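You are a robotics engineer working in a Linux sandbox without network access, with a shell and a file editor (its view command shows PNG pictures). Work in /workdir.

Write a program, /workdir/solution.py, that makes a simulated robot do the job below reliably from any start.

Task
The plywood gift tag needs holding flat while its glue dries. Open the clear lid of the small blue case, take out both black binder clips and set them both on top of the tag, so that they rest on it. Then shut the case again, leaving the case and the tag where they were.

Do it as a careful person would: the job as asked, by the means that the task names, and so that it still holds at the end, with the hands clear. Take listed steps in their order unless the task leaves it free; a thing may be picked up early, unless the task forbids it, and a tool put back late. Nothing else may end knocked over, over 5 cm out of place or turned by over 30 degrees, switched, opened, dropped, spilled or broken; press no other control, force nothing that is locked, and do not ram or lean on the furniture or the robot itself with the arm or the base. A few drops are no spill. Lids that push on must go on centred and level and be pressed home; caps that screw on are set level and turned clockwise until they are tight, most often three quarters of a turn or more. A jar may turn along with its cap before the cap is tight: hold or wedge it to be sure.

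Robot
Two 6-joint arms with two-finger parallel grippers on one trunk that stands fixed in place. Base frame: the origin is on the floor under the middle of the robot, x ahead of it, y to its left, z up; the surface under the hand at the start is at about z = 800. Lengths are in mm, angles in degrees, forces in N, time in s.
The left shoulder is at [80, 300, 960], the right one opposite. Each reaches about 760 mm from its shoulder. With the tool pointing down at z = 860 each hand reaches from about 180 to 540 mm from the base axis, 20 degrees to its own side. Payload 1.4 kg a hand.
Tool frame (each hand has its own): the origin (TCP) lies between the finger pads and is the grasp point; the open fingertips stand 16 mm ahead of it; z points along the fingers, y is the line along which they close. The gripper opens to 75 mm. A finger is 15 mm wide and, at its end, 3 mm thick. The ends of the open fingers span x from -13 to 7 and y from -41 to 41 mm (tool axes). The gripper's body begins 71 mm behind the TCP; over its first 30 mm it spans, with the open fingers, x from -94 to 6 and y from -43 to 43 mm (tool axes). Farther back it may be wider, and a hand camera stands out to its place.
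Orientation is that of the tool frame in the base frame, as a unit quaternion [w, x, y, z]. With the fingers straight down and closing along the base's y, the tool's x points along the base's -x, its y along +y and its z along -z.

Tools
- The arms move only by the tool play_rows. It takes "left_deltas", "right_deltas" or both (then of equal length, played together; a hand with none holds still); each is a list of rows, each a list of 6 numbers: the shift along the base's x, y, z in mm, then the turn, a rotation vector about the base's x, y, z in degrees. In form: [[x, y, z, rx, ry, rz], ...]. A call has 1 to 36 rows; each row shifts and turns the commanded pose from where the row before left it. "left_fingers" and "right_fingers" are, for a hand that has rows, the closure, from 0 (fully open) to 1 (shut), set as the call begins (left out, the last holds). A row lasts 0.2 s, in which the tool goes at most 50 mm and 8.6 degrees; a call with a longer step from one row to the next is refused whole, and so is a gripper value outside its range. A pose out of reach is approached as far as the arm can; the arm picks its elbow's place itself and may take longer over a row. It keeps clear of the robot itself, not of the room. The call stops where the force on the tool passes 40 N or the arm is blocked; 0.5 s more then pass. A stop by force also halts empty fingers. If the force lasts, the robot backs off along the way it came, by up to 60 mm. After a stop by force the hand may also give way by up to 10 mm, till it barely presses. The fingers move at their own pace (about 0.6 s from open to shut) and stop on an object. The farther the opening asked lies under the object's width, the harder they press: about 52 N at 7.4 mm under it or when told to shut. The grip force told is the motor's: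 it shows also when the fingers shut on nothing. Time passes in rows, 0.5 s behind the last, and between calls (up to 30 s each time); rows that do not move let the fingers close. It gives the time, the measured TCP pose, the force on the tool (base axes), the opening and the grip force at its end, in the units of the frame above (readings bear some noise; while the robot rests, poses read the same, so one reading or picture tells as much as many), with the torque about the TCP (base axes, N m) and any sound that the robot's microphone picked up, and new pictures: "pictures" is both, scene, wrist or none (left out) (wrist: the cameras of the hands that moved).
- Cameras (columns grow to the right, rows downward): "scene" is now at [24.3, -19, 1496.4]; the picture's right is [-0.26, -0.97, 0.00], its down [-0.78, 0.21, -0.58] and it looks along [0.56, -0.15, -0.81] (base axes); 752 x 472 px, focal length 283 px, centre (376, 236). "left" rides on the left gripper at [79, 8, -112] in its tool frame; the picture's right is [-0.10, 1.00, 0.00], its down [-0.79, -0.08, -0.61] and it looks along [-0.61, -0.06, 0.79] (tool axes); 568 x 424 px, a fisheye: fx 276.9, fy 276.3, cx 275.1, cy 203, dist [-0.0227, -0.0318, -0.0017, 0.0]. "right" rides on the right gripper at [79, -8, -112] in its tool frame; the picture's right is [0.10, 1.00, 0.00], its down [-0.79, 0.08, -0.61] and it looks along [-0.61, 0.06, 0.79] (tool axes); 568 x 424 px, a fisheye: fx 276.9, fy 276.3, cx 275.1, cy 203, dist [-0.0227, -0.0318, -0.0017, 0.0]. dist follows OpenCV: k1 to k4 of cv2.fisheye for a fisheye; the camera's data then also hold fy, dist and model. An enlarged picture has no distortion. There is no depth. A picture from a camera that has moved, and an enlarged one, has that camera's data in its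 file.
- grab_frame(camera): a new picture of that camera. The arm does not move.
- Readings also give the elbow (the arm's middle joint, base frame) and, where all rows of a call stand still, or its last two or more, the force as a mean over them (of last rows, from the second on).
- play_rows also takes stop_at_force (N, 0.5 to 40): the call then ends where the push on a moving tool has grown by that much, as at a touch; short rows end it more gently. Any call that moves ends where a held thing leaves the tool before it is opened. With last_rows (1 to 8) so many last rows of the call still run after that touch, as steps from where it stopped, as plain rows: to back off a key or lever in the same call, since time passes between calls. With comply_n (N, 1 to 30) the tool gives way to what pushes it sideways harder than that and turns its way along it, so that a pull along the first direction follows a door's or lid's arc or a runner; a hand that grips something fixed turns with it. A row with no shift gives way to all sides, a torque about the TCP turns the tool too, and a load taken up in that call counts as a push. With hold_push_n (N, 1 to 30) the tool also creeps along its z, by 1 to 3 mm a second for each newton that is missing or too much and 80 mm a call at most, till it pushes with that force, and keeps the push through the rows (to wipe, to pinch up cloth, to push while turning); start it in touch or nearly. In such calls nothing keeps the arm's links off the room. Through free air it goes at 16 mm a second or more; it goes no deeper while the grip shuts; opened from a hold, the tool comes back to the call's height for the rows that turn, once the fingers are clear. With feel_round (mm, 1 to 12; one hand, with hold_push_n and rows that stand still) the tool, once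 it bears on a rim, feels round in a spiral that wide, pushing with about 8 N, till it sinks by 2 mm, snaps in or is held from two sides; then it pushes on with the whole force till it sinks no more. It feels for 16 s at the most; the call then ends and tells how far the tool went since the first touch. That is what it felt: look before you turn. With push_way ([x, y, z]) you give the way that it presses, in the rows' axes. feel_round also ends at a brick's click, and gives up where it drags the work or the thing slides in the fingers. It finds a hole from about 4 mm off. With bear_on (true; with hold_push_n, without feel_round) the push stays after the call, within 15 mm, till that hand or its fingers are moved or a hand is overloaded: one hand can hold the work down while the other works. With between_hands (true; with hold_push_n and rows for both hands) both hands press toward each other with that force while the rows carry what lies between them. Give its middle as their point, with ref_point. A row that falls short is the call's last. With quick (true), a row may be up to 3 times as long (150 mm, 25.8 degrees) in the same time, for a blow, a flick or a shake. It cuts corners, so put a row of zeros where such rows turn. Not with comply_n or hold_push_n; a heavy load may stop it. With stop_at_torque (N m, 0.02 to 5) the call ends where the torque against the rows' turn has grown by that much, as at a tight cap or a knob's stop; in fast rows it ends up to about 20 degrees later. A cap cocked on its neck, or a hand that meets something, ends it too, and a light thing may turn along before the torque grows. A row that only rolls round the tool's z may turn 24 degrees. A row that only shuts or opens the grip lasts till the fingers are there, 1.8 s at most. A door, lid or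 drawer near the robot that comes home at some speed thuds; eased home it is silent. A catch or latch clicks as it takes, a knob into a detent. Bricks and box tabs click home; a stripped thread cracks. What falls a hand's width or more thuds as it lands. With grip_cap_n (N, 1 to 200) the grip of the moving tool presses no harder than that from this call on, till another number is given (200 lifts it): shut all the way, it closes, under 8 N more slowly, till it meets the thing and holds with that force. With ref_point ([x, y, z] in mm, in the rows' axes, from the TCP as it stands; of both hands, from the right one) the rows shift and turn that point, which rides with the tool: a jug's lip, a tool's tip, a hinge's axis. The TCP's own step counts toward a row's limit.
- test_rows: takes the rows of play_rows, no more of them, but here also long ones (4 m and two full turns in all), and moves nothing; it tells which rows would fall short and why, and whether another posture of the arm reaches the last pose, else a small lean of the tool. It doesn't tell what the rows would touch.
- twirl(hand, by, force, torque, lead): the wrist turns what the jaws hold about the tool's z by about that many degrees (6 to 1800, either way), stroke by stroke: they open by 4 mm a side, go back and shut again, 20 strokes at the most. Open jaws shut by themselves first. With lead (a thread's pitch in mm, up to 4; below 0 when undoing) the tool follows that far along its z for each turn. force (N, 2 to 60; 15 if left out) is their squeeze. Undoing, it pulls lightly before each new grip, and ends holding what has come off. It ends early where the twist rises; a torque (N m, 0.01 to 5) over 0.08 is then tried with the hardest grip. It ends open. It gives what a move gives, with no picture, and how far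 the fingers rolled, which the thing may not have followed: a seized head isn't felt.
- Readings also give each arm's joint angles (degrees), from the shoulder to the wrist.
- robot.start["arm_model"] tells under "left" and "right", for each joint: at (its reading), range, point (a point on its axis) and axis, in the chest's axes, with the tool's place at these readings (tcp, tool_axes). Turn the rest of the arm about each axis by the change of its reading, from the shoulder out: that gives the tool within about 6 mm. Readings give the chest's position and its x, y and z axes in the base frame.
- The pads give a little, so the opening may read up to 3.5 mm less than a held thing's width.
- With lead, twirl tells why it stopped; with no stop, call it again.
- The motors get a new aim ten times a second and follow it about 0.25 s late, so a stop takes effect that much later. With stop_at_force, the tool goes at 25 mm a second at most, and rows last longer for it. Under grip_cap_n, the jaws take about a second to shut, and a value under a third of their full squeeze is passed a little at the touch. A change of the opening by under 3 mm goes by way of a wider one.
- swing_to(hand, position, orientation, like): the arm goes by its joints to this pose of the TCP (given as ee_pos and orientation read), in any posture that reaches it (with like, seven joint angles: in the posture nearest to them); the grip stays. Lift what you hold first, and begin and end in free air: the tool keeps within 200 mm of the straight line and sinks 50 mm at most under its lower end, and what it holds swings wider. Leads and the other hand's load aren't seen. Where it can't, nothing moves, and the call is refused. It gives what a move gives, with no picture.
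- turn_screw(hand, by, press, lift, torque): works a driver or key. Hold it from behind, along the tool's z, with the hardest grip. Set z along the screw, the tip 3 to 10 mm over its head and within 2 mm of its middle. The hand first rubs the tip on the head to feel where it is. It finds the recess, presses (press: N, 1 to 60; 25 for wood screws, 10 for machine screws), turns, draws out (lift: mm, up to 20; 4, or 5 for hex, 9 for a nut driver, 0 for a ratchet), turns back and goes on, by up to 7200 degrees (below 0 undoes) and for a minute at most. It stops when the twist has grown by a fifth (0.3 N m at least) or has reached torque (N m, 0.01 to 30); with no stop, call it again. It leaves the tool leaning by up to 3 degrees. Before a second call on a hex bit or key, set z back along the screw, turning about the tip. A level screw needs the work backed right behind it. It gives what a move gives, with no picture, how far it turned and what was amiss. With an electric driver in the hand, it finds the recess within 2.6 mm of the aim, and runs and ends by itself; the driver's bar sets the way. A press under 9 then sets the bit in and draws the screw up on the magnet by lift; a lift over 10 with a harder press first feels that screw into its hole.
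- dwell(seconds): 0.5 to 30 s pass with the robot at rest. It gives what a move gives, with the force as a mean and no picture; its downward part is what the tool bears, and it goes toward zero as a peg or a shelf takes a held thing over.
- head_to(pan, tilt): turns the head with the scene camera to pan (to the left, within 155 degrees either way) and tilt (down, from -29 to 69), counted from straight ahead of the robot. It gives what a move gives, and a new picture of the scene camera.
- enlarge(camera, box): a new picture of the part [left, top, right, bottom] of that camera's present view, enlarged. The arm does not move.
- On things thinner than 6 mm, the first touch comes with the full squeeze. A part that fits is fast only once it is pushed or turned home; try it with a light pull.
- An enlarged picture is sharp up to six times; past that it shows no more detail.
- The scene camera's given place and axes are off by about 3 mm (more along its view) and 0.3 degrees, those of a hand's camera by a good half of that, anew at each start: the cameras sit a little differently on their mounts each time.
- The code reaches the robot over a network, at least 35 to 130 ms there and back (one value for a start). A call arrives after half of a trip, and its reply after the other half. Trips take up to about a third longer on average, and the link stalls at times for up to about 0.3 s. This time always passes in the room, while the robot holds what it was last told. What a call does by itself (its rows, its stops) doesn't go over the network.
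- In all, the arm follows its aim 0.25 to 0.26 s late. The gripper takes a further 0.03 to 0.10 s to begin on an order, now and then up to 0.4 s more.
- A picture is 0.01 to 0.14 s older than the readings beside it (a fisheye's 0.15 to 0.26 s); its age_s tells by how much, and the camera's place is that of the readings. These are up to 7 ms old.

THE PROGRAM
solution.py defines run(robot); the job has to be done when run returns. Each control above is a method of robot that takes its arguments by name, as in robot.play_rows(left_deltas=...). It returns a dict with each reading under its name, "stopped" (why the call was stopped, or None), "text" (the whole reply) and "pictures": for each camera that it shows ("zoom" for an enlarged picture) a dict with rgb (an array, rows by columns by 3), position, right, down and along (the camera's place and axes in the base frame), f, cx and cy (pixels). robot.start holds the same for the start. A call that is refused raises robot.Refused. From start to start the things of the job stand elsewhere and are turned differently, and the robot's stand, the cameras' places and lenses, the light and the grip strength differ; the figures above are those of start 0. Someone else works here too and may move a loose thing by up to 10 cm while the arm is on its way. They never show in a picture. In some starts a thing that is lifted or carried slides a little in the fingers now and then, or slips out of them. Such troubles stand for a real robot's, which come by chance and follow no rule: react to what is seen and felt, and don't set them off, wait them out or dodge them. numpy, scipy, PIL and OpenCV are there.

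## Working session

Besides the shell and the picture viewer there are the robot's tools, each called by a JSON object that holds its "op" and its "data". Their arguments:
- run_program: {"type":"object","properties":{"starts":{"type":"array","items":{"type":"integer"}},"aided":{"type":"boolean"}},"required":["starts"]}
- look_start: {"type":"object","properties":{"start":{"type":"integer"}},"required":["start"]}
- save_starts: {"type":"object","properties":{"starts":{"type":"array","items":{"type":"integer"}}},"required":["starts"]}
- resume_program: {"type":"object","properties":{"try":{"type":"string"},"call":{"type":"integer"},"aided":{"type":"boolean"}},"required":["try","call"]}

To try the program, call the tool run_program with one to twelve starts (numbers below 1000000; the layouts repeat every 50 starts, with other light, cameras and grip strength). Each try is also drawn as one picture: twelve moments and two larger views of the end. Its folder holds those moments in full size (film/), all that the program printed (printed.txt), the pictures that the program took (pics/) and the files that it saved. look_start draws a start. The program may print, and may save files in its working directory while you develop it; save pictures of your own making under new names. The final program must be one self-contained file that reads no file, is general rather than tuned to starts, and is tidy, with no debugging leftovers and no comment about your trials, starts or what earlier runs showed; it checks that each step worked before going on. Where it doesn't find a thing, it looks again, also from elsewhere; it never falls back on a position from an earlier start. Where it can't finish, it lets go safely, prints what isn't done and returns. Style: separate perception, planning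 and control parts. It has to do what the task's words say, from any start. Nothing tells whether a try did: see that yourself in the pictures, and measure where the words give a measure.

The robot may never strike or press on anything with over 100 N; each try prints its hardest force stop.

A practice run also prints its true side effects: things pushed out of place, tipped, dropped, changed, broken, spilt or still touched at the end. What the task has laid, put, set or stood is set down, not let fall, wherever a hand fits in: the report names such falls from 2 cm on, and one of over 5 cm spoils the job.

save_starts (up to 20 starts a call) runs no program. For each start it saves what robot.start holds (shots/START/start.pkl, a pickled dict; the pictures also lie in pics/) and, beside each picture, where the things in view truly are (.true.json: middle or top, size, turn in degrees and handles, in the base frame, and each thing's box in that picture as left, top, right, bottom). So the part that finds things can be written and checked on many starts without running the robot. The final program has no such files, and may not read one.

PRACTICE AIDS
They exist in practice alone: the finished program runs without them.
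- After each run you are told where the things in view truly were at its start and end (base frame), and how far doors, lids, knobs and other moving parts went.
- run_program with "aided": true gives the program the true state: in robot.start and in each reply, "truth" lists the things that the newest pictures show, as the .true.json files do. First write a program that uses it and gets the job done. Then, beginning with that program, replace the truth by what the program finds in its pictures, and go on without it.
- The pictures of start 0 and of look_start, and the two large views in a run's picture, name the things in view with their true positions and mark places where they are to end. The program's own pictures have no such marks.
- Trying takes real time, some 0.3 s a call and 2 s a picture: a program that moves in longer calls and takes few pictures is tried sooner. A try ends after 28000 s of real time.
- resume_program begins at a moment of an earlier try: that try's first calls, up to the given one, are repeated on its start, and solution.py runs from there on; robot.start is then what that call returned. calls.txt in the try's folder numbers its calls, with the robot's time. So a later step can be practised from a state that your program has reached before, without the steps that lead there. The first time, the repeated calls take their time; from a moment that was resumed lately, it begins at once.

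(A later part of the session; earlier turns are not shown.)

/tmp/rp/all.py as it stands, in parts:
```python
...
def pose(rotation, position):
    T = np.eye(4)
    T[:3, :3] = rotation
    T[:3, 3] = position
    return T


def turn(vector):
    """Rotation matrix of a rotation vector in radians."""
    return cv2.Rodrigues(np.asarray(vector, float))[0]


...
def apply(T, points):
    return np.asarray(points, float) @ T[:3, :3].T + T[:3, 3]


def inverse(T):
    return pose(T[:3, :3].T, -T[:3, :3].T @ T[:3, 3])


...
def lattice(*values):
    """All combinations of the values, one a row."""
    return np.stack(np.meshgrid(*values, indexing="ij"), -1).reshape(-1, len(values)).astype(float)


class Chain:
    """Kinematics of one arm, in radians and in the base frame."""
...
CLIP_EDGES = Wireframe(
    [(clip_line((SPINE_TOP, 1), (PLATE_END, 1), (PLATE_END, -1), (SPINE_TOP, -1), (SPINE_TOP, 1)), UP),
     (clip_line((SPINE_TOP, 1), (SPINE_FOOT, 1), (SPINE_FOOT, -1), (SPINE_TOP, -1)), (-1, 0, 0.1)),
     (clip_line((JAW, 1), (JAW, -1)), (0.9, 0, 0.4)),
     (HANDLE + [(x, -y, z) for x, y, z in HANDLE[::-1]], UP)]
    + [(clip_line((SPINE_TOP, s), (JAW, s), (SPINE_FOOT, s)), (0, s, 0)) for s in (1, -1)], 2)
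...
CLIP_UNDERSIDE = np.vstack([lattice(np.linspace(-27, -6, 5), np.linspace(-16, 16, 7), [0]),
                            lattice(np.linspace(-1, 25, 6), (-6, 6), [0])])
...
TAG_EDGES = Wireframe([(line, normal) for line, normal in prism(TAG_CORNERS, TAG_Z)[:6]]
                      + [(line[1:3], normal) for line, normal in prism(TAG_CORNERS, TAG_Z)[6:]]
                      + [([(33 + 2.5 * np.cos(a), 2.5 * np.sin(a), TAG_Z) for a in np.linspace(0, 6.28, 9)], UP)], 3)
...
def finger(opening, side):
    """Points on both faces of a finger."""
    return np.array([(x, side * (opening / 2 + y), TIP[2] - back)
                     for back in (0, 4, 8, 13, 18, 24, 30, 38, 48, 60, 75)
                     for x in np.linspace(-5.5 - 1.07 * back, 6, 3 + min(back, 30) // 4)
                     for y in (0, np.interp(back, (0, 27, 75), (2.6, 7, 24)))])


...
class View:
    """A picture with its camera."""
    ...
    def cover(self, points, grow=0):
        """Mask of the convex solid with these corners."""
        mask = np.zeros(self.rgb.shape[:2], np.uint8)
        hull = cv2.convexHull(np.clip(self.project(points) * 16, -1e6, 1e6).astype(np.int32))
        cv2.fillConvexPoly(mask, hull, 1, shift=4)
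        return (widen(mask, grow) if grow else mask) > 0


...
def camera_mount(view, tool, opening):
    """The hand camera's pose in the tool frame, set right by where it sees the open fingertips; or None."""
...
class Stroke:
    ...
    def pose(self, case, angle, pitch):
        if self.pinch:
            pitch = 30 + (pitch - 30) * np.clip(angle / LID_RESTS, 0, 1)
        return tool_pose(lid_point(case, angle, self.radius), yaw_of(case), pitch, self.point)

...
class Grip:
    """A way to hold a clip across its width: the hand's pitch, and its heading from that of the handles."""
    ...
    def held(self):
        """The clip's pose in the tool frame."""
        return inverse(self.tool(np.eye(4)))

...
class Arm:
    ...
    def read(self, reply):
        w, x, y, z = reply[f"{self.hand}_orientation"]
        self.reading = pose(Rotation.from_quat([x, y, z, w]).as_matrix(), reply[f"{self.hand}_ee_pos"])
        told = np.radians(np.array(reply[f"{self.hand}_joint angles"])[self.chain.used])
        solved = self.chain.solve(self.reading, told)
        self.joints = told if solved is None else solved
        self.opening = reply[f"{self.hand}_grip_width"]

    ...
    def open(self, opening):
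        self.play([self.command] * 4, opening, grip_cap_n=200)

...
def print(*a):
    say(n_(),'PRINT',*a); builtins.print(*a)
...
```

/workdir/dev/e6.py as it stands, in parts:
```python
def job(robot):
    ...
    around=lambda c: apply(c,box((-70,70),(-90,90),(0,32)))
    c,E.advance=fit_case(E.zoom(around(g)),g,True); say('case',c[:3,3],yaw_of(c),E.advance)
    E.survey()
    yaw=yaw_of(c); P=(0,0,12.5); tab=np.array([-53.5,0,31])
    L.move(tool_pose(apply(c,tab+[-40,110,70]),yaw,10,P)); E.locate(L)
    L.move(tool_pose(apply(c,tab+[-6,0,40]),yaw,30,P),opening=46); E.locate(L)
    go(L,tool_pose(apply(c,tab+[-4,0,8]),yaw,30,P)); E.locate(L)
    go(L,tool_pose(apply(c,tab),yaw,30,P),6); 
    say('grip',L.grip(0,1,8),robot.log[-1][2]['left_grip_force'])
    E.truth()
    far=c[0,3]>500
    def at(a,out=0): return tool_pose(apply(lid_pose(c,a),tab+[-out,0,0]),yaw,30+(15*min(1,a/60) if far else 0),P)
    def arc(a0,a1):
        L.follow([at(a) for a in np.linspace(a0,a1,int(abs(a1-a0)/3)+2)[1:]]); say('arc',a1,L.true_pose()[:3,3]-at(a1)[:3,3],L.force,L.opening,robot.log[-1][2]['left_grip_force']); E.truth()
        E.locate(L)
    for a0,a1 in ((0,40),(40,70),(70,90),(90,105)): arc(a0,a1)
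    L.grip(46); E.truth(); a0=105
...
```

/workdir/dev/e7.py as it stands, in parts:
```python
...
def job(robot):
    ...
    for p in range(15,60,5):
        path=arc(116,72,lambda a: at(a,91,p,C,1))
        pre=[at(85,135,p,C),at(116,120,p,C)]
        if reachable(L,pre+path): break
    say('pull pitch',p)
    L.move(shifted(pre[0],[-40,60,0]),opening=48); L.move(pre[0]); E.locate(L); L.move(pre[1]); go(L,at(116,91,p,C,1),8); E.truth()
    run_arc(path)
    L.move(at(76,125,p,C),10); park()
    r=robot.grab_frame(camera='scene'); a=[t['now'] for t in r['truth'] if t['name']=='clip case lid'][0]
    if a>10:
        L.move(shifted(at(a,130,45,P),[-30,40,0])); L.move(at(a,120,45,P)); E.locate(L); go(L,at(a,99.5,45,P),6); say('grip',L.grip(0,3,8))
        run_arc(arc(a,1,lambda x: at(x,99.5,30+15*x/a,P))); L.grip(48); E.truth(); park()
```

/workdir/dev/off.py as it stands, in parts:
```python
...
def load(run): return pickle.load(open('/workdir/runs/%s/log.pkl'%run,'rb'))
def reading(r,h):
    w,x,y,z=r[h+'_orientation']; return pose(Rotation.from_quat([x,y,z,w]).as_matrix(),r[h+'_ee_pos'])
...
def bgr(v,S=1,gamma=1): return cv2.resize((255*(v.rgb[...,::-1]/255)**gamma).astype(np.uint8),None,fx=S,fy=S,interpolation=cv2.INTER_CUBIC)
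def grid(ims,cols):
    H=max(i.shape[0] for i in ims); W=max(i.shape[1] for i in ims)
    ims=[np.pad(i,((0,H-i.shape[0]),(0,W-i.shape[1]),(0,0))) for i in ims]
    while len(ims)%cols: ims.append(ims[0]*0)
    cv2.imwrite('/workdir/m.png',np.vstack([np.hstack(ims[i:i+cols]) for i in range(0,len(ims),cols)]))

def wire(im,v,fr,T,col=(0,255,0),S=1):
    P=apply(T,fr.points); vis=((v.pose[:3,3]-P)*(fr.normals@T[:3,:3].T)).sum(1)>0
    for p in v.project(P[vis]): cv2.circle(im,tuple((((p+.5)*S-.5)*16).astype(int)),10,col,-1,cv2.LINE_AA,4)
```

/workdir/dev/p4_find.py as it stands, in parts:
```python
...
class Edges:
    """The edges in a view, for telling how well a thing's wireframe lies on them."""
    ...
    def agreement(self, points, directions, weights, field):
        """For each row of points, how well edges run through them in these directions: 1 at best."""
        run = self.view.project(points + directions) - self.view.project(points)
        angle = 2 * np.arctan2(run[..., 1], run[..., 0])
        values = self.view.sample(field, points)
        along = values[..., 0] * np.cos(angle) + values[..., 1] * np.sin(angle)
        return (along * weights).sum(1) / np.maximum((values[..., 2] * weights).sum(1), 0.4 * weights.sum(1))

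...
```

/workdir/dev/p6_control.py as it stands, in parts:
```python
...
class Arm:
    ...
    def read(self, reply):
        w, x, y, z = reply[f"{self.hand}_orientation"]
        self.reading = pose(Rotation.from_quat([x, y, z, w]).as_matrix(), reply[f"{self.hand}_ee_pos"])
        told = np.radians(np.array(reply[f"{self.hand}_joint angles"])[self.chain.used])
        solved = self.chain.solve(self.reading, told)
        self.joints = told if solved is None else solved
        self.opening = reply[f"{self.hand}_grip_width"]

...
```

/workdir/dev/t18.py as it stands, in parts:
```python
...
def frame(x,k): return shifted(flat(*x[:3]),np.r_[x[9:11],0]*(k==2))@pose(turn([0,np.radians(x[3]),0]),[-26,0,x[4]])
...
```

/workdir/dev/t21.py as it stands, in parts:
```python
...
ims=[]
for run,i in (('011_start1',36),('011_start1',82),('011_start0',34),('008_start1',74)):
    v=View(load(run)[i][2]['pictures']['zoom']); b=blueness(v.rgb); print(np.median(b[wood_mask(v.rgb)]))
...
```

{"op": "run_program", "data": {"starts": [0], "aided": true}}

```text
start 0: the program ran to its end; ended at 123 s after 73 calls; force stops 0; side effects: clip tipped; clip case was pushed out of place; picture: runs/014_start0/film.png
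truly, at the start (base frame, mm): clip case lid middle [434.0, 100.0, 831.0], turned to -0.0 degrees (shut 0.0, open 120.0); binder clip middle [435.0, 125.0, 811.0], turned -85.0 degrees; plywood gift tag middle [443.0, -176.0, 801.0], turned -169.0 degrees; binder clip middle [435.0, 75.0, 811.0], turned -85.0 degrees; clip case middle [435.0, 100.0, 815.0], turned -90.0 degrees; grey ink pad lid middle [579.0, -472.0, 820.0], turned 2.0 degrees; grey ink pad middle [579.0, -472.0, 814.0], turned 2.0 degrees; embosser crank middle [657.0, 325.0, 870.0], turned to 0.0 degrees (shut 0.0, open 360.0); stamps drawer middle [498.0, 365.0, 618.0], slid to 0.0 (shut 0.0, open 340.0); masking tape strip middle [692.0, -324.0, 813.0], turned -90.0 degrees; card panel middle [717.0, -216.0, 810.0], its own corners [[646.0, -163.0, 810.0], [648.0, -272.0, 810.0], [789.0, -269.0, 810.0], [787.0, -160.0, 810.0]], 100% lying open; scrap paper sheet middle [748.0, -238.0, 809.0], its own corners [[639.0, -156.0, 809.0], [640.0, -321.0, 809.0], [857.0, -320.0, 809.0], [856.0, -154.0, 809.0]], 100% lying open; stamping press middle [748.0, -240.0, 812.0], turned -90.0 degrees; background stamp middle [720.0, -463.0, 817.0], turned -89.0 degrees; glass craft mat middle [758.0, -294.0, 802.0], turned -90.0 degrees; stamping press lid middle [749.0, -446.0, 812.0], turned to 181.0 degrees (shut 0.0, open 181.0)
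truly, at the end (base frame, mm): clip case lid middle [481.0, -98.0, 877.0], turned to 107.1 degrees (shut 0.0, open 120.0); binder clip middle [419.0, -71.0, 811.0], turned -86.0 degrees; plywood gift tag middle [441.0, -183.0, 801.0], turned -176.0 degrees; binder clip middle [422.0, -169.0, 828.0], turned -9.0 degrees; grey ink pad lid middle [579.0, -472.0, 820.0], turned 2.0 degrees; grey ink pad middle [579.0, -472.0, 814.0], turned 2.0 degrees; stamps drawer middle [498.0, 365.0, 618.0], slid to 0.0 (shut 0.0, open 340.0); embosser crank middle [657.0, 325.0, 870.0], turned to 0.0 degrees (shut 0.0, open 360.0); clip case middle [420.0, -97.0, 815.0], turned -91.0 degrees; masking tape strip middle [692.0, -324.0, 813.0], turned -90.0 degrees; background stamp middle [720.0, -463.0, 817.0], turned -89.0 degrees; stamping press lid middle [749.0, -446.0, 812.0], turned to 181.0 degrees (shut 0.0, open 181.0); foam pad middle [749.0, -455.0, 807.0], its own corners [[636.0, -377.0, 807.0], [644.0, -543.0, 806.0], [862.0, -532.0, 807.0], [854.0, -367.0, 807.0]], 100% lying open; inks drawer middle [498.0, 365.0, 514.0], slid to 0.0 (shut 0.0, open 340.0)
truly, parts that move: clip case lid turns from 0 (shut) to 120 (open) degrees: -0 at the start, -0 to 107.1 on the way, 107.1 at the end; embosser crank turns from 0 (shut) to 360 (open) degrees: 0 at the start, 0 to 0 on the way, 0 at the end; stamps drawer slides from 0 (shut) to 340 (open) mm: 0 at the start, 0 to 0 on the way, 0 at the end; stamping press lid turns from 0 (shut) to 181 (open) degrees: 181 at the start, 181 to 181 on the way, 181 at the end; inks drawer slides from 0 (shut) to 340 (open) mm: 0 at the start, 0 to 0 on the way, 0 at the end; embossing folder leaf turns from 0 (shut) to 112 (open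) degrees: -0 at the start, -0 to -0 on the way, -0 at the end; embosser platform slides from 0 (shut) to 252 (open) mm: 0 at the start, 0 to 0 on the way, 0 at the end
Trying again: the right hand met something on its way down
EXC Traceback (most recent call last):
  File "solution.py", line 1403, in run
    try: _run(SPY[0])
         ~~~~^^^^^^^^
  File "solution.py", line 1336, in run
    Job(robot).do()
    ~~~~~~~~~~~~~^^
  File "solution.py", line 1326, in do
    self.look()
    ~~~~~~~~~^^
  File "solution.py", line 1221, in look
    raise Lost("the case, the tag or a clip is not to be seen")
<run_path>.Lost: the case, the tag or a clip is not to be seen
```

```bash
cd /workdir; cat runs/014_start0/say.txt | cut -c1-220
```

```text
     mount [  79.5    8.5 -112.5]
   #2 t2 follow left 9 to [ 360.  380.  900. -180.] miss [ 1.2  0.5 -1.1] rot [-0.2 -0.1  0.3] F [3.2 0.7 0.3] w 75.0
     mount [  77.7   -7.4 -109.1]
   #4 t5 follow right 9 to [ 360. -380.  900.  180.] miss [-0.8  1.1  0.8] rot [ 0.2 -0.2  0.1] F [3.7 0.3 0. ] w 75.0
#10 t6 survey 0 advance 3.24
     locate n=224 shift [ 4.7 -5.5  4.1] [2.1 1.7 0.2]
     locate n=264 shift [ 3.  -8.1  1.3] [ 1.1 -0.   1.3]
     find_clips [('[437.7  72.6 802.    3.2]', 0.69), ('[437.3 122.6 802.    4.8]', 0.64), ('[678.7  49.  800.   89.8]', 0.3), ('[651.2  48.7 800.   90. ]', 0.3)]
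     fit_tag [ 445.7 -179.   800.    11.2] 0.82
     find_clips [('[438.   73.1 802.    5.1]', 0.67), ('[437.8 123.3 802.    5.5]', 0.67), ('[540.7  -3.9 800.  -94.2]', 0.25)]
#12 t6 examine 0.7s case [436.6  98.5 800.    0.2] lid 0.0 tag [ 445.7 -179.   800.    11.2] clips ['[438.   73.1 802.    5.1]', '[437.8 123.3 802.    5.5]']
#12 t6 stroke ('left', 30) 0 -> 72 pinch
   #13 t15 follow left 22 to [ 366.6   98.2  883.9 -179.8] miss [0.6 0.7 0.3] rot [-0.3 -0.1  0.1] F [ 2.9 -1.6 -0.3] w 48.0
     locate n=208 shift [-1.6  1.7 -0.7] [0.  0.1 0.2]
     hand fit case [436.6  98.5 800.    0.2] -> [436.8  98.2 800.    0.2] 0.63
   #15 t17 follow left 4 to [ 377.    98.   873.8 -179.8] miss [-0.1 -0.1  1.8] rot [-0.2 -0.2  0.2] F [-1.4  0.   1.1] w 48.0
     locate n=220 shift [-1.6 -0.6  0.2] [ 0.1  0.1 -0.3]
   #17 t20 follow left 8 to [ 377.    98.   841.8 -179.8] miss [-0.1 -0.3 -1.8] rot [-0.1 -0.1  0.2] F [-0.9 -0.8  4.7] w 48.0
   #21 t25 settled miss [-1.8  0.4 -1.4]
   #22 t28 hold 31.7
   #23 t34 follow left 27 to [ 445.8   98.2  936.5 -179.8] miss [ 3.  -0.7  5.3] rot [-0.5 -0.9  0.2] F [-4.6  1.5 -2.1] w 31.8
   #24 t36 settled miss [ 0.7 -0.9  1.8]
   #26 t39 follow left 6 to [445.1  99.2 966.8 179.9] miss [-0.9 -0.1  0.6] rot [ 0.3 -0.  -0.2] F [-2.   0.1 -4.4] w 47.9
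   #27 t44 follow left 24 to [ 360.  380.  900. -180.] miss [ 0.3 -0.8  1.5] rot [ 0.1 -0.1 -0. ] F [0.7 0.2 1.8] w 47.9
     fit_tag [ 445.9 -178.8  800.    10.7] 0.83
     find_clips [('[439.5 122.5 802.    6. ]', 0.69), ('[440.8  72.6 802.    5.1]', 0.67), ('[540.5  -4.  800.  -93.5]', 0.24), ('[497.5  66.8 800.   87.4]', 0.16)]
#28 t44 examine 0.7s case [440.3  97.9 800.    0.8] lid 74.5 tag [ 445.9 -178.8  800.    10.7] clips ['[439.5 122.5 802.    6. ]', '[440.8  72.6 802.    5.1]']
#28 t44 stroke ('left', 45) 60 -> 105 
   #29 t50 follow left 23 to [ 370.3   96.9  883.9 -179.2] miss [-0.1  0.1  0.1] rot [-0.1  0.1 -0.1] F [ 3.5 -2.6 -1. ] w 47.9
     locate n=219 shift [ 1.7  1.1 -0.3] [-0.2 -0.   0.2]
     hand fit case [440.3  97.9 800.    0.8] -> [439.8  97.9 800.    1.1] 0.69
   #31 t53 follow left 8 to [ 430.    97.7  939.4 -178.9] miss [0.8 0.1 1.3] rot [-0.2 -0.2 -0.1] F [ 0.2  0.8 -1.5] w 47.9
     locate n=109 shift [-1.9 -0.7 -0.3] [ 0.1 -0.1 -0.3]
   #33 t56 follow left 8 to [ 430.    97.7  907.4 -178.9] miss [ 0.  -0.2  0.7] rot [-0.   0.   0.2] F [ 0.2 -0.3  1.7] w 47.9
   #33 t56 settled miss [ 0.  -0.2  0.7]
   #34 t60 follow left 19 to [ 491.3   98.8  915.7 -178.9] miss [ 0.4 -0.2  0.1] rot [-0.  -0.1  0.1] F [-4.9  1.2 -1.4] w 47.9
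   #36 t64 follow left 6 to [ 491.    99.   947.7 -179. ] miss [ 0.2 -0.3  1.8] rot [-0.1  0.  -0. ] F [ 4.6 -3.5 -0.4] w 47.9
   #37 t70 follow left 27 to [ 360.  380.  900. -180.] miss [-0.2  0.8  1.8] rot [-0.3 -0.2 -0.3] F [ 0.4 -0.6  2. ] w 47.9
     fit_tag [ 445.7 -179.   800.    11.2] 0.83
     find_clips [('[439.4 122.5 802.    6. ]', 0.68), ('[441.3  72.7 802.    5.1]', 0.66), ('[540.6  -4.  800.  -94.5]', 0.24)]
#38 t70 examine 0.7s case [440.3  97.9 800.    0.9] lid 108.8 tag [ 445.7 -179.   800.    11.2] clips ['[439.4 122.5 802.    6. ]', '[441.3  72.7 802.    5.1]']
#38 t70 plan 0.3s Grip(hand='right', pitch=20, heading=0) room 3.2 to [ 421.  -177.8  803.   101.2] slack 7.0 bare 79
   #39 t79 follow right 35 to [ 418.4   70.7  863.6 -174.9] miss [1.1 0.9 0.2] rot [ 0.  -0.3 -0.2] F [-5.2 -6.7 -0.7] w 41.0
     locate n=240 shift [ 1.5  0.4 -4.4] [-1.  0.  0.]
     hand fit clip [441.3  72.7 802.    5.1] -> [442.   74.  802.    9.3] 0.47
   #41 t82 follow right 9 to [ 419.3   70.3  821.6 -170.7] miss [-0.7  0.6 -0.4] rot [-0.  0.  0.] F [-0.5 -0.5  1.9] w 41.0
   #41 t82 settled miss [-0.7  0.6 -0.4]
   #42 t85 hold 31.1
   #43 t91 follow right 28 to [ 425.5 -200.3  846.6  -78.8] miss [-9.  -9.6 -7.5] rot [-2.   2.5 -0.2] F [3.9 2.7 2.8] w 31.0
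   #43 t91 hold 31.0
     locate n=138 shift [0.1 1.  1.2] [ 0.9 -0.6  0.2]
     hand fit tag [ 445.7 -179.   800.    11.2] -> [ 443.9 -186.3  800.     4.5] 0.9
   #45 t94 follow right 9 to [ 421.3 -205.1  827.6  -85.5] miss [-11.6 -12.1 -14.5] rot [-3.3  2.7 -0.2] F [-0.2  1.5  7.4] w 31.0
#45 t94 PRINT Trying again: the right hand met something on its way down
#45 t94 WITHDRAW
   #47 t98 follow right 6 to [ 422.9 -203.7  857.4  -85.5] miss [2.  1.1 4. ] rot [ 0.3 -0.5  0.4] F [-0.7  0.  -2. ] w 40.9
   #48 t103 follow right 22 to [ 360. -380.  900.  180.] miss [ 0.2 -0.3  1.3] rot [-0.3 -0.4  0.1] F [-0.2  0.5 -2. ] w 40.9
#49 t103 examine 0.1s None
     find_clips [('[421.9 -72.2 802.    4.4]', 0.67), ('[ 425.4 -181.3  803.    -5.8]', 0.38), ('[ 428.  -170.8  803.    72.4]', 0.35), ('[ 527.4 -102.4  800.   169.5]', 0.33)]
     fit_tag [ 443.3 -186.3  800.     4.6] 0.66
     find_clips [('[422.3 -73.  802.    4.2]', 0.7), ('[ 425.6 -180.4  803.    -6. ]', 0.34), ('[ 426.9 -169.6  803.    78.3]', 0.26), ('[ 452.2 -172.   803.    -9.3]', 0.17)]
#51 t103 examine 0.8s case [422.5 -99.1 800.   -0.8] lid 109.5 tag [ 443.3 -186.3  800.     4.6] clips ['[422.3 -73.  802.    4.2]']
   #52 t107 follow left 8 to [290. 400. 900. 180.] miss [ 0.1 -0.8  0.6] rot [-0.1  0.2 -0.2] F [4.  0.7 0.3] w 47.9
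   #53 t110 follow right 8 to [ 290. -400.  900. -180.] miss [-0.6  0.6  0.6] rot [-0.  -0.1  0.2] F [ 3.2 -0.6  0.8] w 40.9
#59 t111 survey 1 advance 4.22
#60 t111 examine 0.2s None
     find_clips [('[421.7 -72.7 802.    4.4]', 0.7), ('[ 426.4 -169.9  803.    75.3]', 0.4), ('[ 424.1 -180.5  803.    -4.4]', 0.39), ('[ 442.4 -176.9  803.   175.1]', 0.35)]
     fit_tag [ 442.  -186.5  800.     4. ] 0.69
     find_clips [('[421.  -73.3 802.    4.2]', 0.68), ('[ 424.1 -179.9  803.    -6.5]', 0.35), ('[ 426.  -169.4  803.    75.7]', 0.31), ('[ 458.9 -178.9  803.   -25.1]', 0.21)]
#62 t111 examine 0.7s case [421.2 -99.4 800.   -0.8] lid 108.8 tag [ 442.  -186.5  800.     4. ] clips ['[421.  -73.3 802.    4.2]']
   #63 t116 follow left 7 to [330. 450. 920. 180.] miss [ 1.1 -0.4  1.3] rot [-0.2  0.2 -0.3] F [-3.4 -1.8 -0.3] w 47.9
   #64 t118 follow right 7 to [ 330. -450.  920.  180.] miss [0.4 1.2 2.1] rot [-0.  -0.1  0.3] F [-3.8  1.9 -0.9] w 40.9
#70 t120 survey 2 advance 4.88
#71 t120 examine 0.1s None
     find_clips [('[423.7 -71.2 802.    5.1]', 0.63), ('[ 426.8 -179.9  803.    -5.6]', 0.39), ('[ 427.2 -166.6  803.    79.6]', 0.34), ('[608.3  49.4 800.   89.5]', 0.31)]
     fit_tag [ 444.5 -185.4  800.     4.4] 0.65
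     find_clips [('[423.6 -71.8 802.    4.8]', 0.68), ('[ 426.6 -180.1  803.    -4.3]', 0.33), ('[ 428.2 -168.8  803.    76. ]', 0.26), ('[ 458.3 -168.7  803.     0.4]', 0.2)]
#73 t120 examine 0.8s case [423.6 -98.  800.   -0.8] lid 110.8 tag [ 444.5 -185.4  800.     4.4] clips ['[423.6 -71.8 802.    4.8]']
Traceback (most recent call last):
  File "solution.py", line 1403, in run
    try: _run(SPY[0])
         ~~~~^^^^^^^^
  File "solution.py", line 1336, in run
    Job(robot).do()
    ~~~~~~~~~~~~~^^
  File "solution.py", line 1326, in do
    self.look()
    ~~~~~~~~~^^
  File "solution.py", line 1221, in look
    raise Lost("the case, the tag or a clip is not to be seen")
<run_path>.Lost: the case, the tag or a clip is not to be seen

#73 t120 PRINT EXC Traceback (most recent call last):
  File "solution.py", line 1403, in run
    try: _run(SPY[0])
         ~~~~^^^^^^^^
  File "solution.py", line 1336, in run
    Job(robot).do()
    ~~~~~~~~~~~~~^^
  File "solution.py", line 1326, in do
    self.look()
    ~~~~~~~~~^^
  File "solution.py", line 1221, in look
    raise Lost("the case, the tag or a clip is not to be seen")
<run_path>.Lost: the case, the tag or a clip is not to be seen

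#73 t120 END
```

View /workdir/runs/014_start0/film.png

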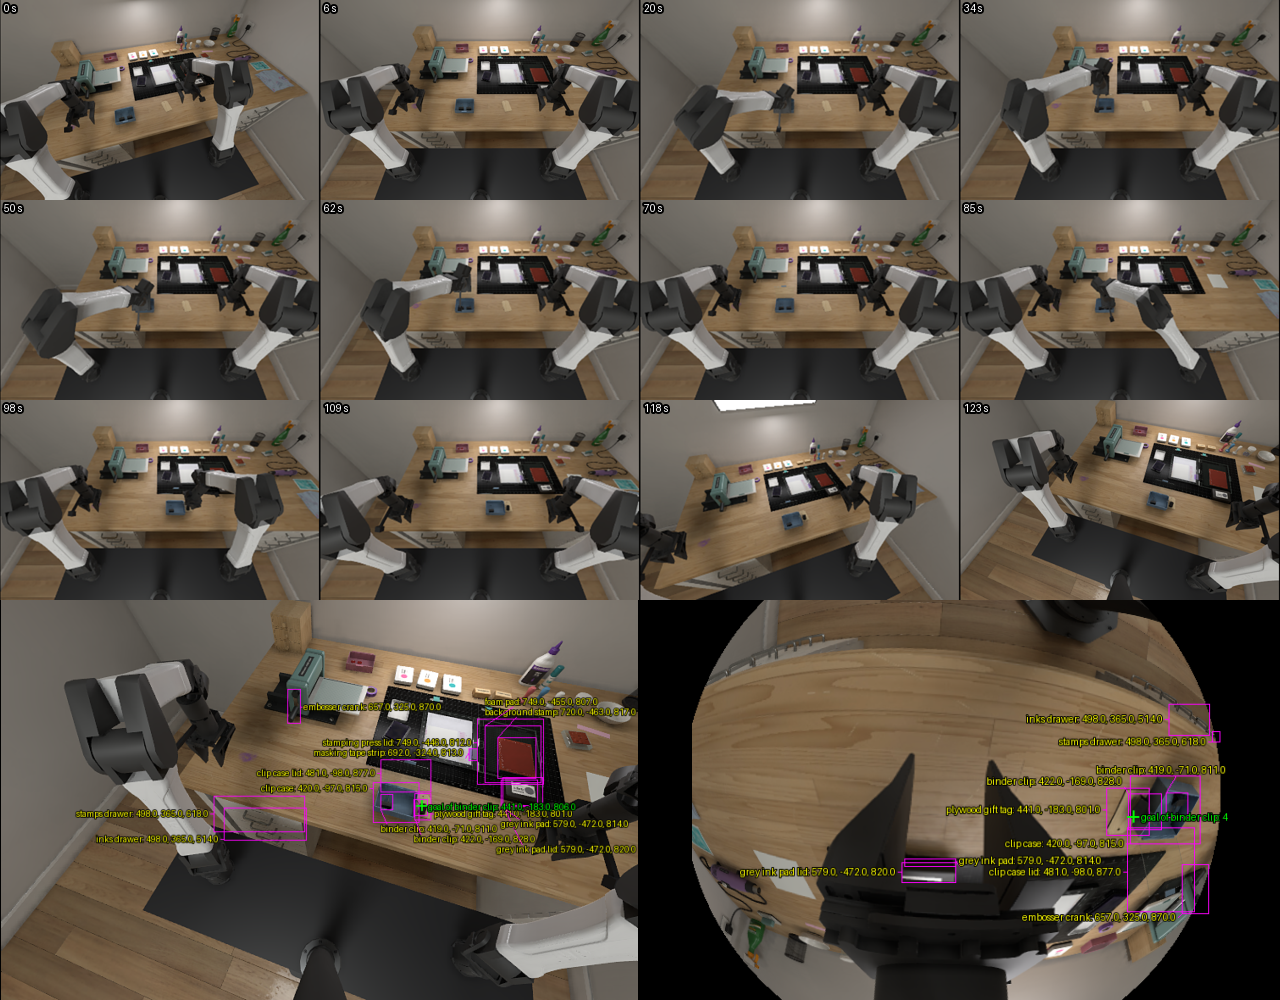

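```bash
cd /workdir; cat > dev/t23.py <<'EOF'
exec(open('/workdir/dev/off.py').read())
L=load('014_start0')
for i in (41,42,43):
    n,k,r=L[i]; print(i,n,r['right_ee_pos'],r['right_joint angles'])
print(np.cumsum(np.array(L[43][1]['right_deltas']),0))
EOF
python3 dev/t23.py
```

```text
41 play_rows [418.1, 76.1, 825.3] [47.5, 54.5, 0.0, 59.7, 49.1, 102.7, 38.0]
42 play_rows [418.0, 76.2, 825.3] [47.5, 54.5, 0.0, 59.8, 49.1, 102.7, 38.0]
43 play_rows [431.2, -187.0, 855.5] [14.2, 26.8, 0.0, 99.2, 49.6, 69.0, -85.5]
[[   3.1    2.6   17.4    1.    -1.    -0. ]
 [   3.     2.4   24.4    0.9   -1.    -0. ]
 [   2.9    2.3   31.4    1.    -1.    -0. ]
 [   2.8    2.2   38.4    1.    -1.    -0. ]
 [   2.6    2.    45.4    1.    -1.    -0. ]
 [   2.6    1.9   48.7    1.    -1.    -0. ]
 [   2.5    1.9   50.2    1.    -1.    -0. ]
 [   3.5  -17.7   47.7   -1.2    0.8    4.6]
 [   6.3  -35.    51.8   -2.5    2.     9.2]
 [   8.8  -52.1   52.9   -3.7    3.2   13.8]
 [  11.   -68.9   53.9   -4.6    4.4   18.5]
 [  14.8  -83.9   46.7   -5.     5.1   23.2]
 [  16.6 -100.1   39.4   -5.6    6.1   27.9]
 [  18.1 -116.    32.1   -5.9    7.1   32.6]
 [  19.2 -131.4   28.4   -6.1    7.9   37.3]
 [  18.  -147.6   29.5   -6.3    9.1   42. ]
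 [  18.4 -162.1   30.6   -6.1    9.8   46.7]
 [  20.5 -174.9   28.7   -5.4    9.9   51.4]
 [  18.2 -189.3   29.8   -5.1   10.8   56. ]
 [  19.7 -201.    27.9   -4.1   10.6   60.6]
 [  16.7 -214.    29.    -3.4   11.3   65.2]
 [  17.6 -224.5   27.1   -2.1   10.8   69.7]
 [  13.8 -236.1   28.2   -1.1   11.1   74.2]
 [  11.9 -246.1   29.3    0.3   10.8   78.6]
 [   9.6 -255.4   30.4    1.8   10.3   83. ]
 [   7.  -263.9   31.4    3.4    9.7   87.2]
 [   4.  -271.7   32.5    5.1    8.8   91.5]
 [   4.  -271.7   32.5    5.1    8.8   91.5]]
```

```bash
cd /workdir; cat > dev/t23.py <<'EOF'
exec(open('/workdir/dev/off.py').read())
L=load('014_start0')
N=pickle.load(open('/workdir/runs/014_start0/notes.pkl','rb'))
ims=[]
for kind,i,k in N:
    if kind=='fit' and i>=38:
        v=View(L[i][2]['pictures']['right']); v.pose=k['camera']
        im=bgr(v,2,0.7); wire(im,v,{'clip':CLIP_EDGES,'tag':TAG_EDGES}[k['what']],k['found'],S=2); ims.append(im[100:700,200:1000])
        print(i,[(t['name'],t.get('middle'),t.get('turn')) for t in L[i][2]['truth'] if 'clip' in t['name'] or 'tag' in t['name']])
grid(ims,2)
EOF
python3 dev/t23.py
```

```text
40 [('clip case lid', None, None), ('binder clip', None, None), ('plywood gift tag', None, None), ('binder clip', None, None), ('clip case', None, None)]
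44 [('clip case lid', None, None), ('binder clip', None, None), ('plywood gift tag', None, None), ('binder clip', None, None), ('clip case', None, None)]
```

View /workdir/m.png

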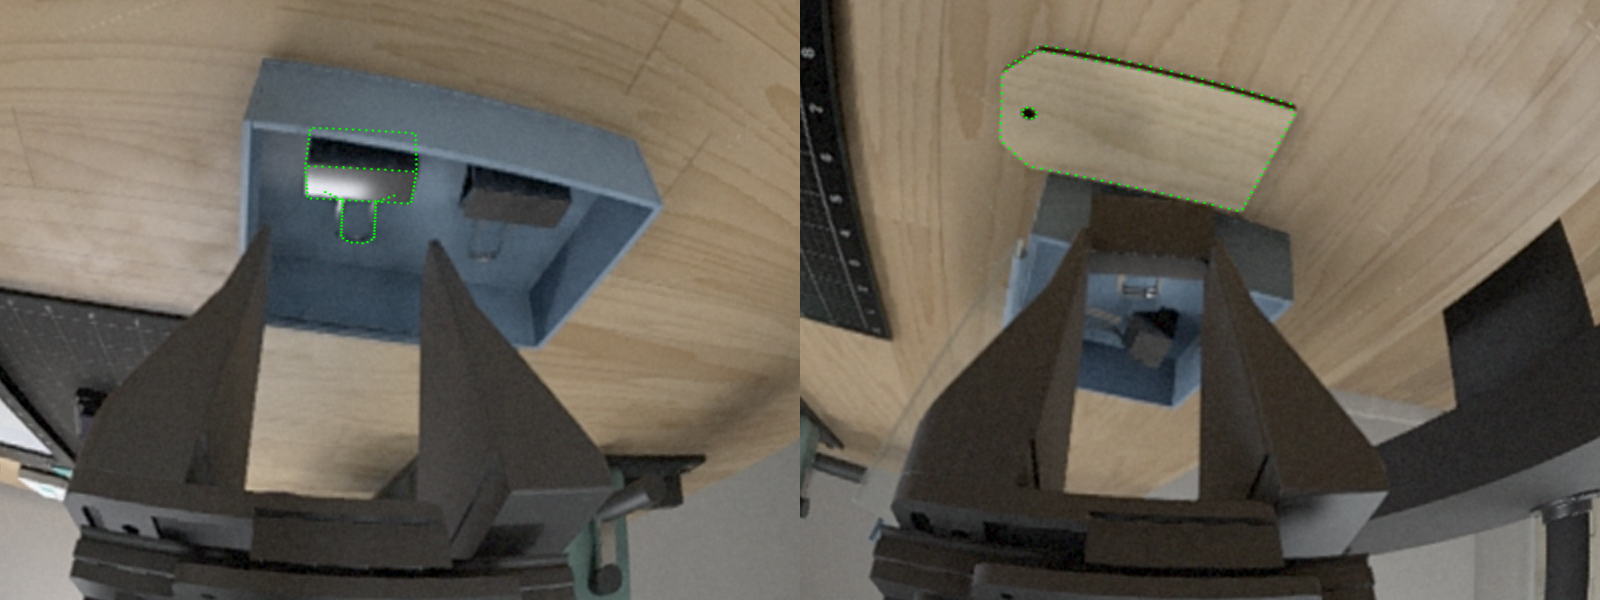

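```bash
cd /workdir; cat > dev/t23.py <<'EOF'
exec(open('/workdir/dev/off.py').read())
L=load('014_start0')
N=pickle.load(open('/workdir/runs/014_start0/notes.pkl','rb'))
print(L[44][2]['truth'][:3])
g=Grip('right',20,0)
ims=[]
for kind,i,k in N:
    if kind=='fit' and i==44:
        v=View(L[i][2]['pictures']['right']); v.pose=k['camera']
        given=inverse(reading(L[0][2],'right'))@View(L[0][2]['pictures']['right']).pose
        mount=pose(given[:3,:3],[77.7,-7.4,-109.1])
        tool=v.pose@inverse(mount); print(tool[:3,3],(tool@g.held())[:3,3])
        im=bgr(v,4,0.6); im0=im.copy(); wire(im,v,CLIP_EDGES,tool@g.held(),S=4); ims+=[im0[450:950,800:1400],im[450:950,800:1400]]
grid(ims,2)
ch=Chain(L[0][2],'right')
EOF
python3 dev/t23.py
```

```text
[{'name': 'clip case lid', 'centre': [481.0, -98.0, 877.0], 'handles': [[496.0, -98.0, 924.0]], 'moves': 'turns', 'axis': [0.02, 1.0, 0.0], 'pivot': [467.0, -98.0, 831.0], 'now': 107.0, 'shut_open': [0.0, 120.0]}, {'name': 'binder clip', 'centre': [419.0, -71.0, 811.0], 'size': [32.0, 53.0, 17.0], 'yaw': -86.0, 'tilt': 0, 'foot_top_z': [802.0, 819.0]}, {'name': 'plywood gift tag', 'centre': [441.0, -183.0, 801.0], 'size': [84.0, 48.0, 3.0], 'yaw': -176.0, 'tilt': 0, 'foot_top_z': [800.0, 803.0]}]
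[ 434.8 -188.7  856.8] [ 431.2 -165.2  838.2]
```

View /workdir/m.png

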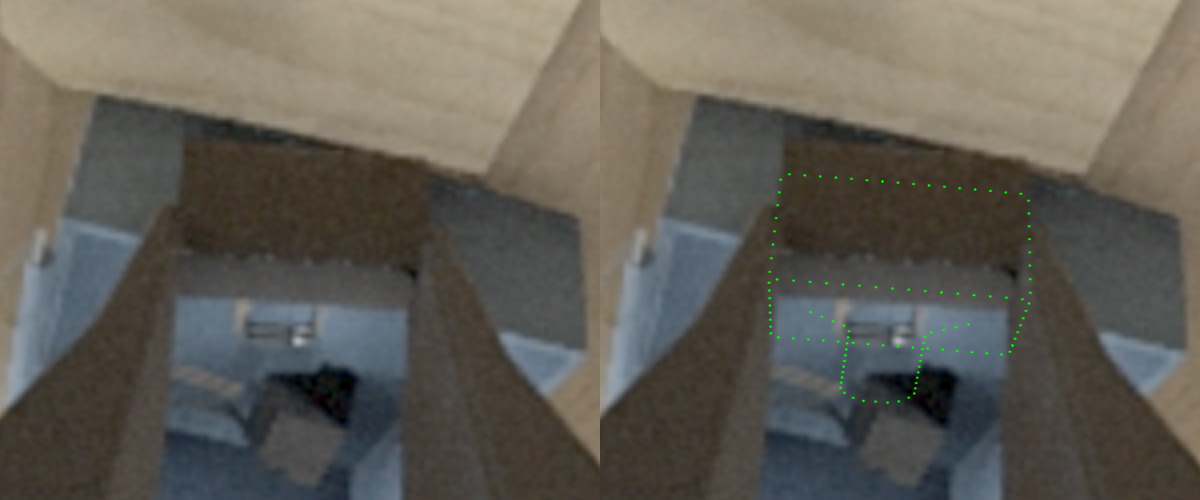

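```bash
cd /workdir; cat > dev/t24.py <<'EOF'
exec(open('/workdir/dev/off.py').read())
ims=[]
for run in ('011_start0','011_start1'):
    L=load(run)
    for i,(n,k,r) in enumerate(L):
        for h in ('left','right'):
            if h in (r.get('pictures') or {}) and abs(r[h+'_grip_width']-31.1)<0.35 and n=='grab_frame':
                v=View(r['pictures'][h]); im=bgr(v,3,0.6)
                tool=reading(r,h)
                im=im[330:750,600:1050].copy(); cv2.putText(im,'%s #%d %s z%.0f g%.0f'%(run,i,h,tool[2,3],r[h+'_grip_force']),(5,20),0,0.55,(0,255,0),1); ims.append(im)
print(len(ims)); grid(ims[:12],4)
EOF
python3 dev/t24.py; grep -n "clasp\|grip_cap\|shut" dev/e7.py | head -20
```

```text
Traceback (most recent call last):
  File "/workdir/dev/t24.py", line 7, in <module>
    if h in (r.get('pictures') or {}) and abs(r[h+'_grip_width']-31.1)<0.35 and n=='grab_frame':
                                              ~^^^^^^^^^^^^^^^^^
KeyError: 'left_grip_width'
```

View /workdir/m.png

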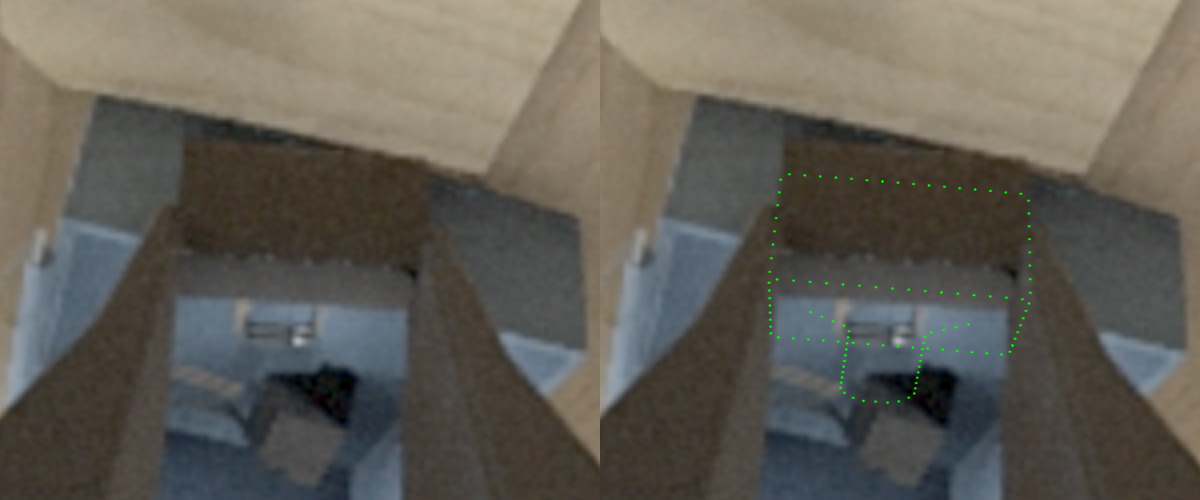

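```bash
cd /workdir; cat > dev/t24.py <<'EOF'
exec(open('/workdir/dev/off.py').read())
ims=[]
for run in ('011_start0','011_start1'):
    L=load(run); last=L[0][2]
    for i,(n,k,r) in enumerate(L):
        if 'left_grip_width' in r: last=r
        for h in ('left','right'):
            if h in (r.get('pictures') or {}) and abs(last[h+'_grip_width']-31.1)<0.35:
                v=View(r['pictures'][h]); im=bgr(v,3,0.6)
                tool=reading(last,h)
                wire(im,v,CLIP_EDGES,tool@Grip(h,20,0).held(),S=3)
                im=im[330:750,600:1050].copy(); cv2.putText(im,'%s #%d %s z%.0f g%.0f'%(run,i,h,tool[2,3],last[h+'_grip_force']),(5,20),0,0.55,(0,255,0),1); ims.append(im)
print(len(ims)); grid(ims[:12],4)
EOF
python3 dev/t24.py; grep -n "cap" dev/e7.py | head -20
```

```text
2
```

View /workdir/m.png

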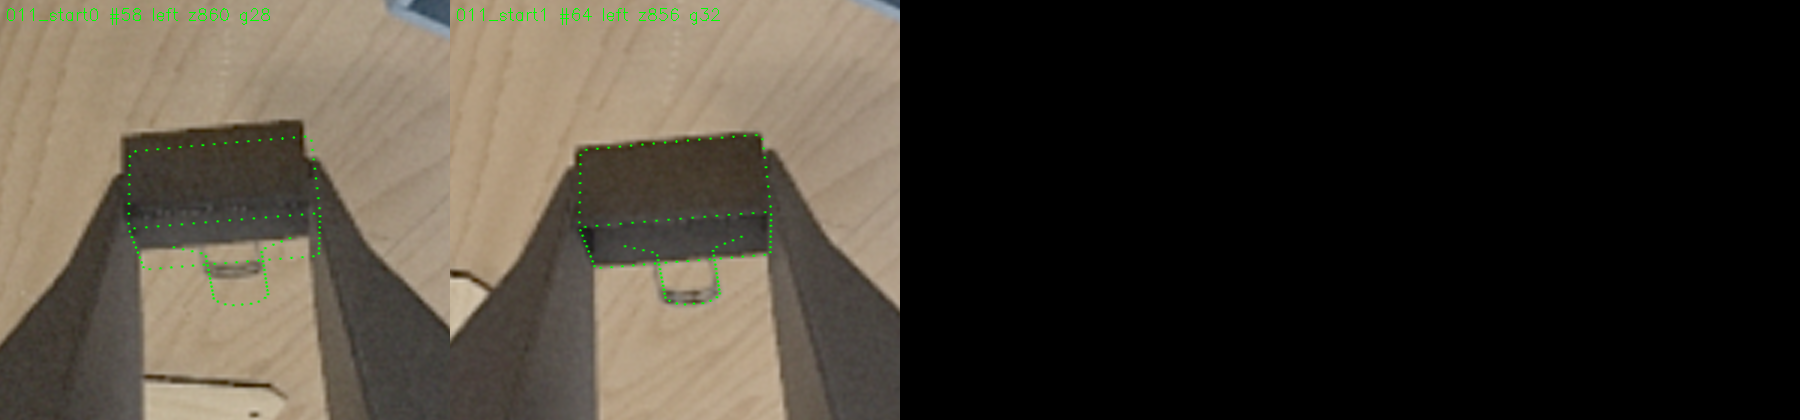

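```bash
cd /workdir; cat > dev/t25.py <<'EOF'
exec(open('/workdir/dev/off.py').read())
def sc(e,frame,base,places,field,piv):
    out=[]
    for part in np.array_split(places,1+len(places)//2000):
        R=Rotation.from_euler('y',part[:,3:],degrees=True).as_matrix().transpose(0,2,1)
        pts=apply(base,(frame.points-piv)@R+piv+part[:,None,:3]); RR=R@base[:3,:3].T
        facing=((e.view.pose[:3,3]-pts)*(frame.normals@RR)).sum(2)>0
        out.append(e.agreement(pts,frame.directions@RR,facing,field))
    return np.concatenate(out)
ims=[]
for run,i,h in (('011_start0',58,'left'),('011_start1',64,'left'),('014_start0',44,'right')):
    L=load(run); last=[r for n,k,r in L[:i] if 'left_grip_width' in r][-1]
    v=View(L[i][2]['pictures'][h]); tool=reading(last,h)
    z=[r for n,k,r in L if n=='enlarge' and k['camera']==h][0]
    zl=[r for n,k,r in L[:[j for j,(n,k,r) in enumerate(L) if n=='enlarge' and k['camera']==h][0]] if 'left_grip_width' in r][-1]
    mount=camera_mount(View(z['pictures']['zoom']),reading(zl,h),75); print(mount[:3,3])
    given=inverse(tool)@v.pose; v.pose=tool@pose(given[:3,:3],mount[:3,3])
    base=tool@Grip(h,20,0).held()
    hid=np.any([v.cover(apply(tool,finger(31,s)),1) for s in (1,-1)],0)
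    e=Edges(v,base[:3,3],hid); piv=np.array([-17.5,0,8])
    places=lattice(np.arange(-10,10.1,1),[-1,0,1],np.arange(-12,4.1,1),np.arange(-20,61,4))
    s=sc(e,CLIP_EDGES,base,places,e.coarse,piv); p=places[s.argmax()]; print(p,s.max())
    for st in (1,0.5,0.25):
        o=st*np.arange(-3,4); places=p+lattice(o,o[1:-1]/2,o,2*o); s=sc(e,CLIP_EDGES,base,places,e.fine,piv); p=places[s.argmax()]
    print(run,p,s.max())
    R=turn([0,np.radians(p[3]),0]); T=base@pose(R,piv+p[:3]-R@piv)
    print('in tool',(inverse(tool)@T@np.r_[piv,1]-inverse(tool)@base@np.r_[piv,1]),'lowest',apply(inverse(base)@T,CLIP_UNDERSIDE)[:,2].min())
    im=bgr(v,4,0.6); wire(im,v,CLIP_EDGES,T,S=4); ims.append(im[450:950,850:1350])
grid(ims,3)
EOF
python3 dev/t25.py
```

```text
[  79.3    8.6 -112.6]
[10.  0.  4. 60.] 0.7084845893148431
011_start0 [11.2  1.   4.8 53.5] 0.9730246027905001
in tool [-12.2   1.   -0.6   0. ] lowest -26.17249887024246
[  77.5    7.9 -111.9]
[-2.  0. -4. 44.] 0.6530634781265885
011_start1 [-0.5 -0.2 -4.8 41.5] 0.9268408687241543
in tool [ 2.1 -0.2  4.3  0. ] lowest -30.902997815480877
[  77.7   -7.8 -109. ]
[ 6.  0.  4. 60.] 0.6575604422300139
014_start0 [ 2.  -0.5  7.5 59. ] 0.9082773022009897
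in tool [-4.4 -0.5 -6.4  0. ] lowest -25.049914879120237
```

View /workdir/m.png

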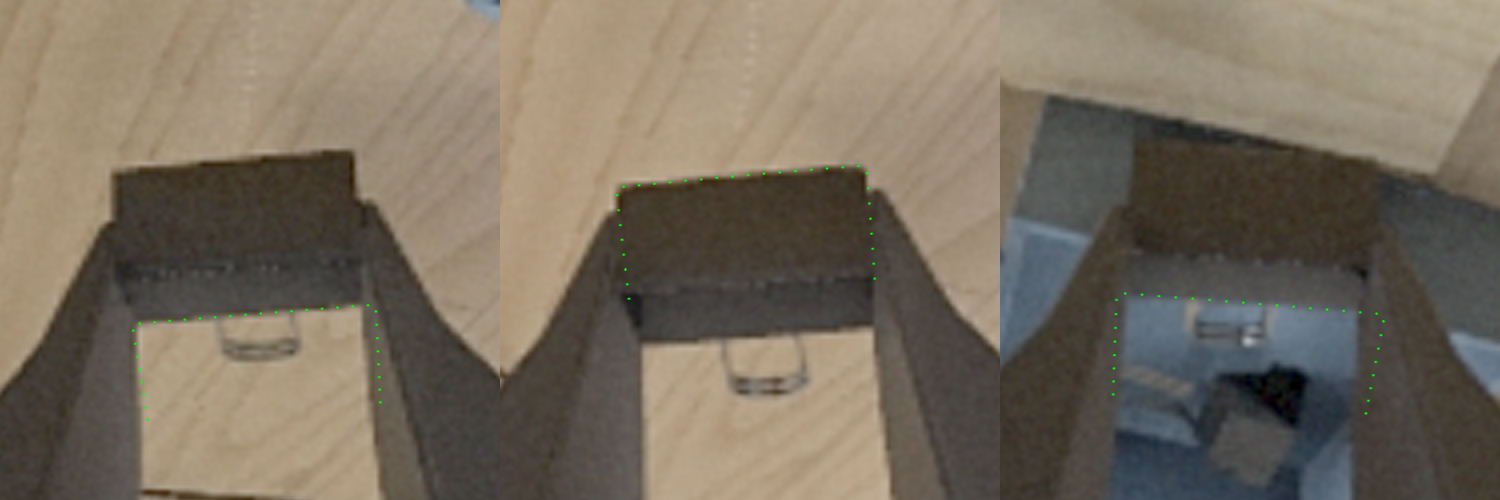

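```bash
cd /workdir; python3 - <<'EOF'
s=open('dev/t25.py').read()
s=s.replace("facing=((e.view.pose[:3,3]-pts)*(frame.normals@RR)).sum(2)>0","facing=np.tile(((e.view.pose[:3,3]-apply(base,frame.points))*(frame.normals@base[:3,:3].T)).sum(1)>0,(len(part),1))")
s=s.replace("lattice(np.arange(-10,10.1,1),[-1,0,1],np.arange(-12,4.1,1),np.arange(-20,61,4))","lattice(np.arange(-4,4.1,1),[-1,0,1],np.arange(-12,4.1,1),np.arange(-10,24,2))")
open('dev/t25.py','w').write(s)
EOF
python3 dev/t25.py
```

```text
[  79.3    8.6 -112.6]
[-1.  0. -3.  4.] 0.3224080795836311
011_start0 [-1.8 -0.5 -2.5  3.5] 0.48004285849391687
in tool [ 2.5 -0.5  1.8  0. ] lowest -5.079641317606342
[  77.5    7.9 -111.9]
[-3.  0.  3. -2.] 0.37693983964485744
011_start1 [-1.  0.  1. -2.] 0.5485793930839751
in tool [ 0.6 -0.  -1.3  0. ] lowest 0.6733281651734303
[  77.7   -7.8 -109. ]
[-3. -1. -4.  6.] 0.28170969838888665
014_start0 [ 0.8 -0.8 -6.8  4.5] 0.4432426780746119
in tool [ 1.6 -0.7  6.6  0. ] lowest -10.059850238298527
```

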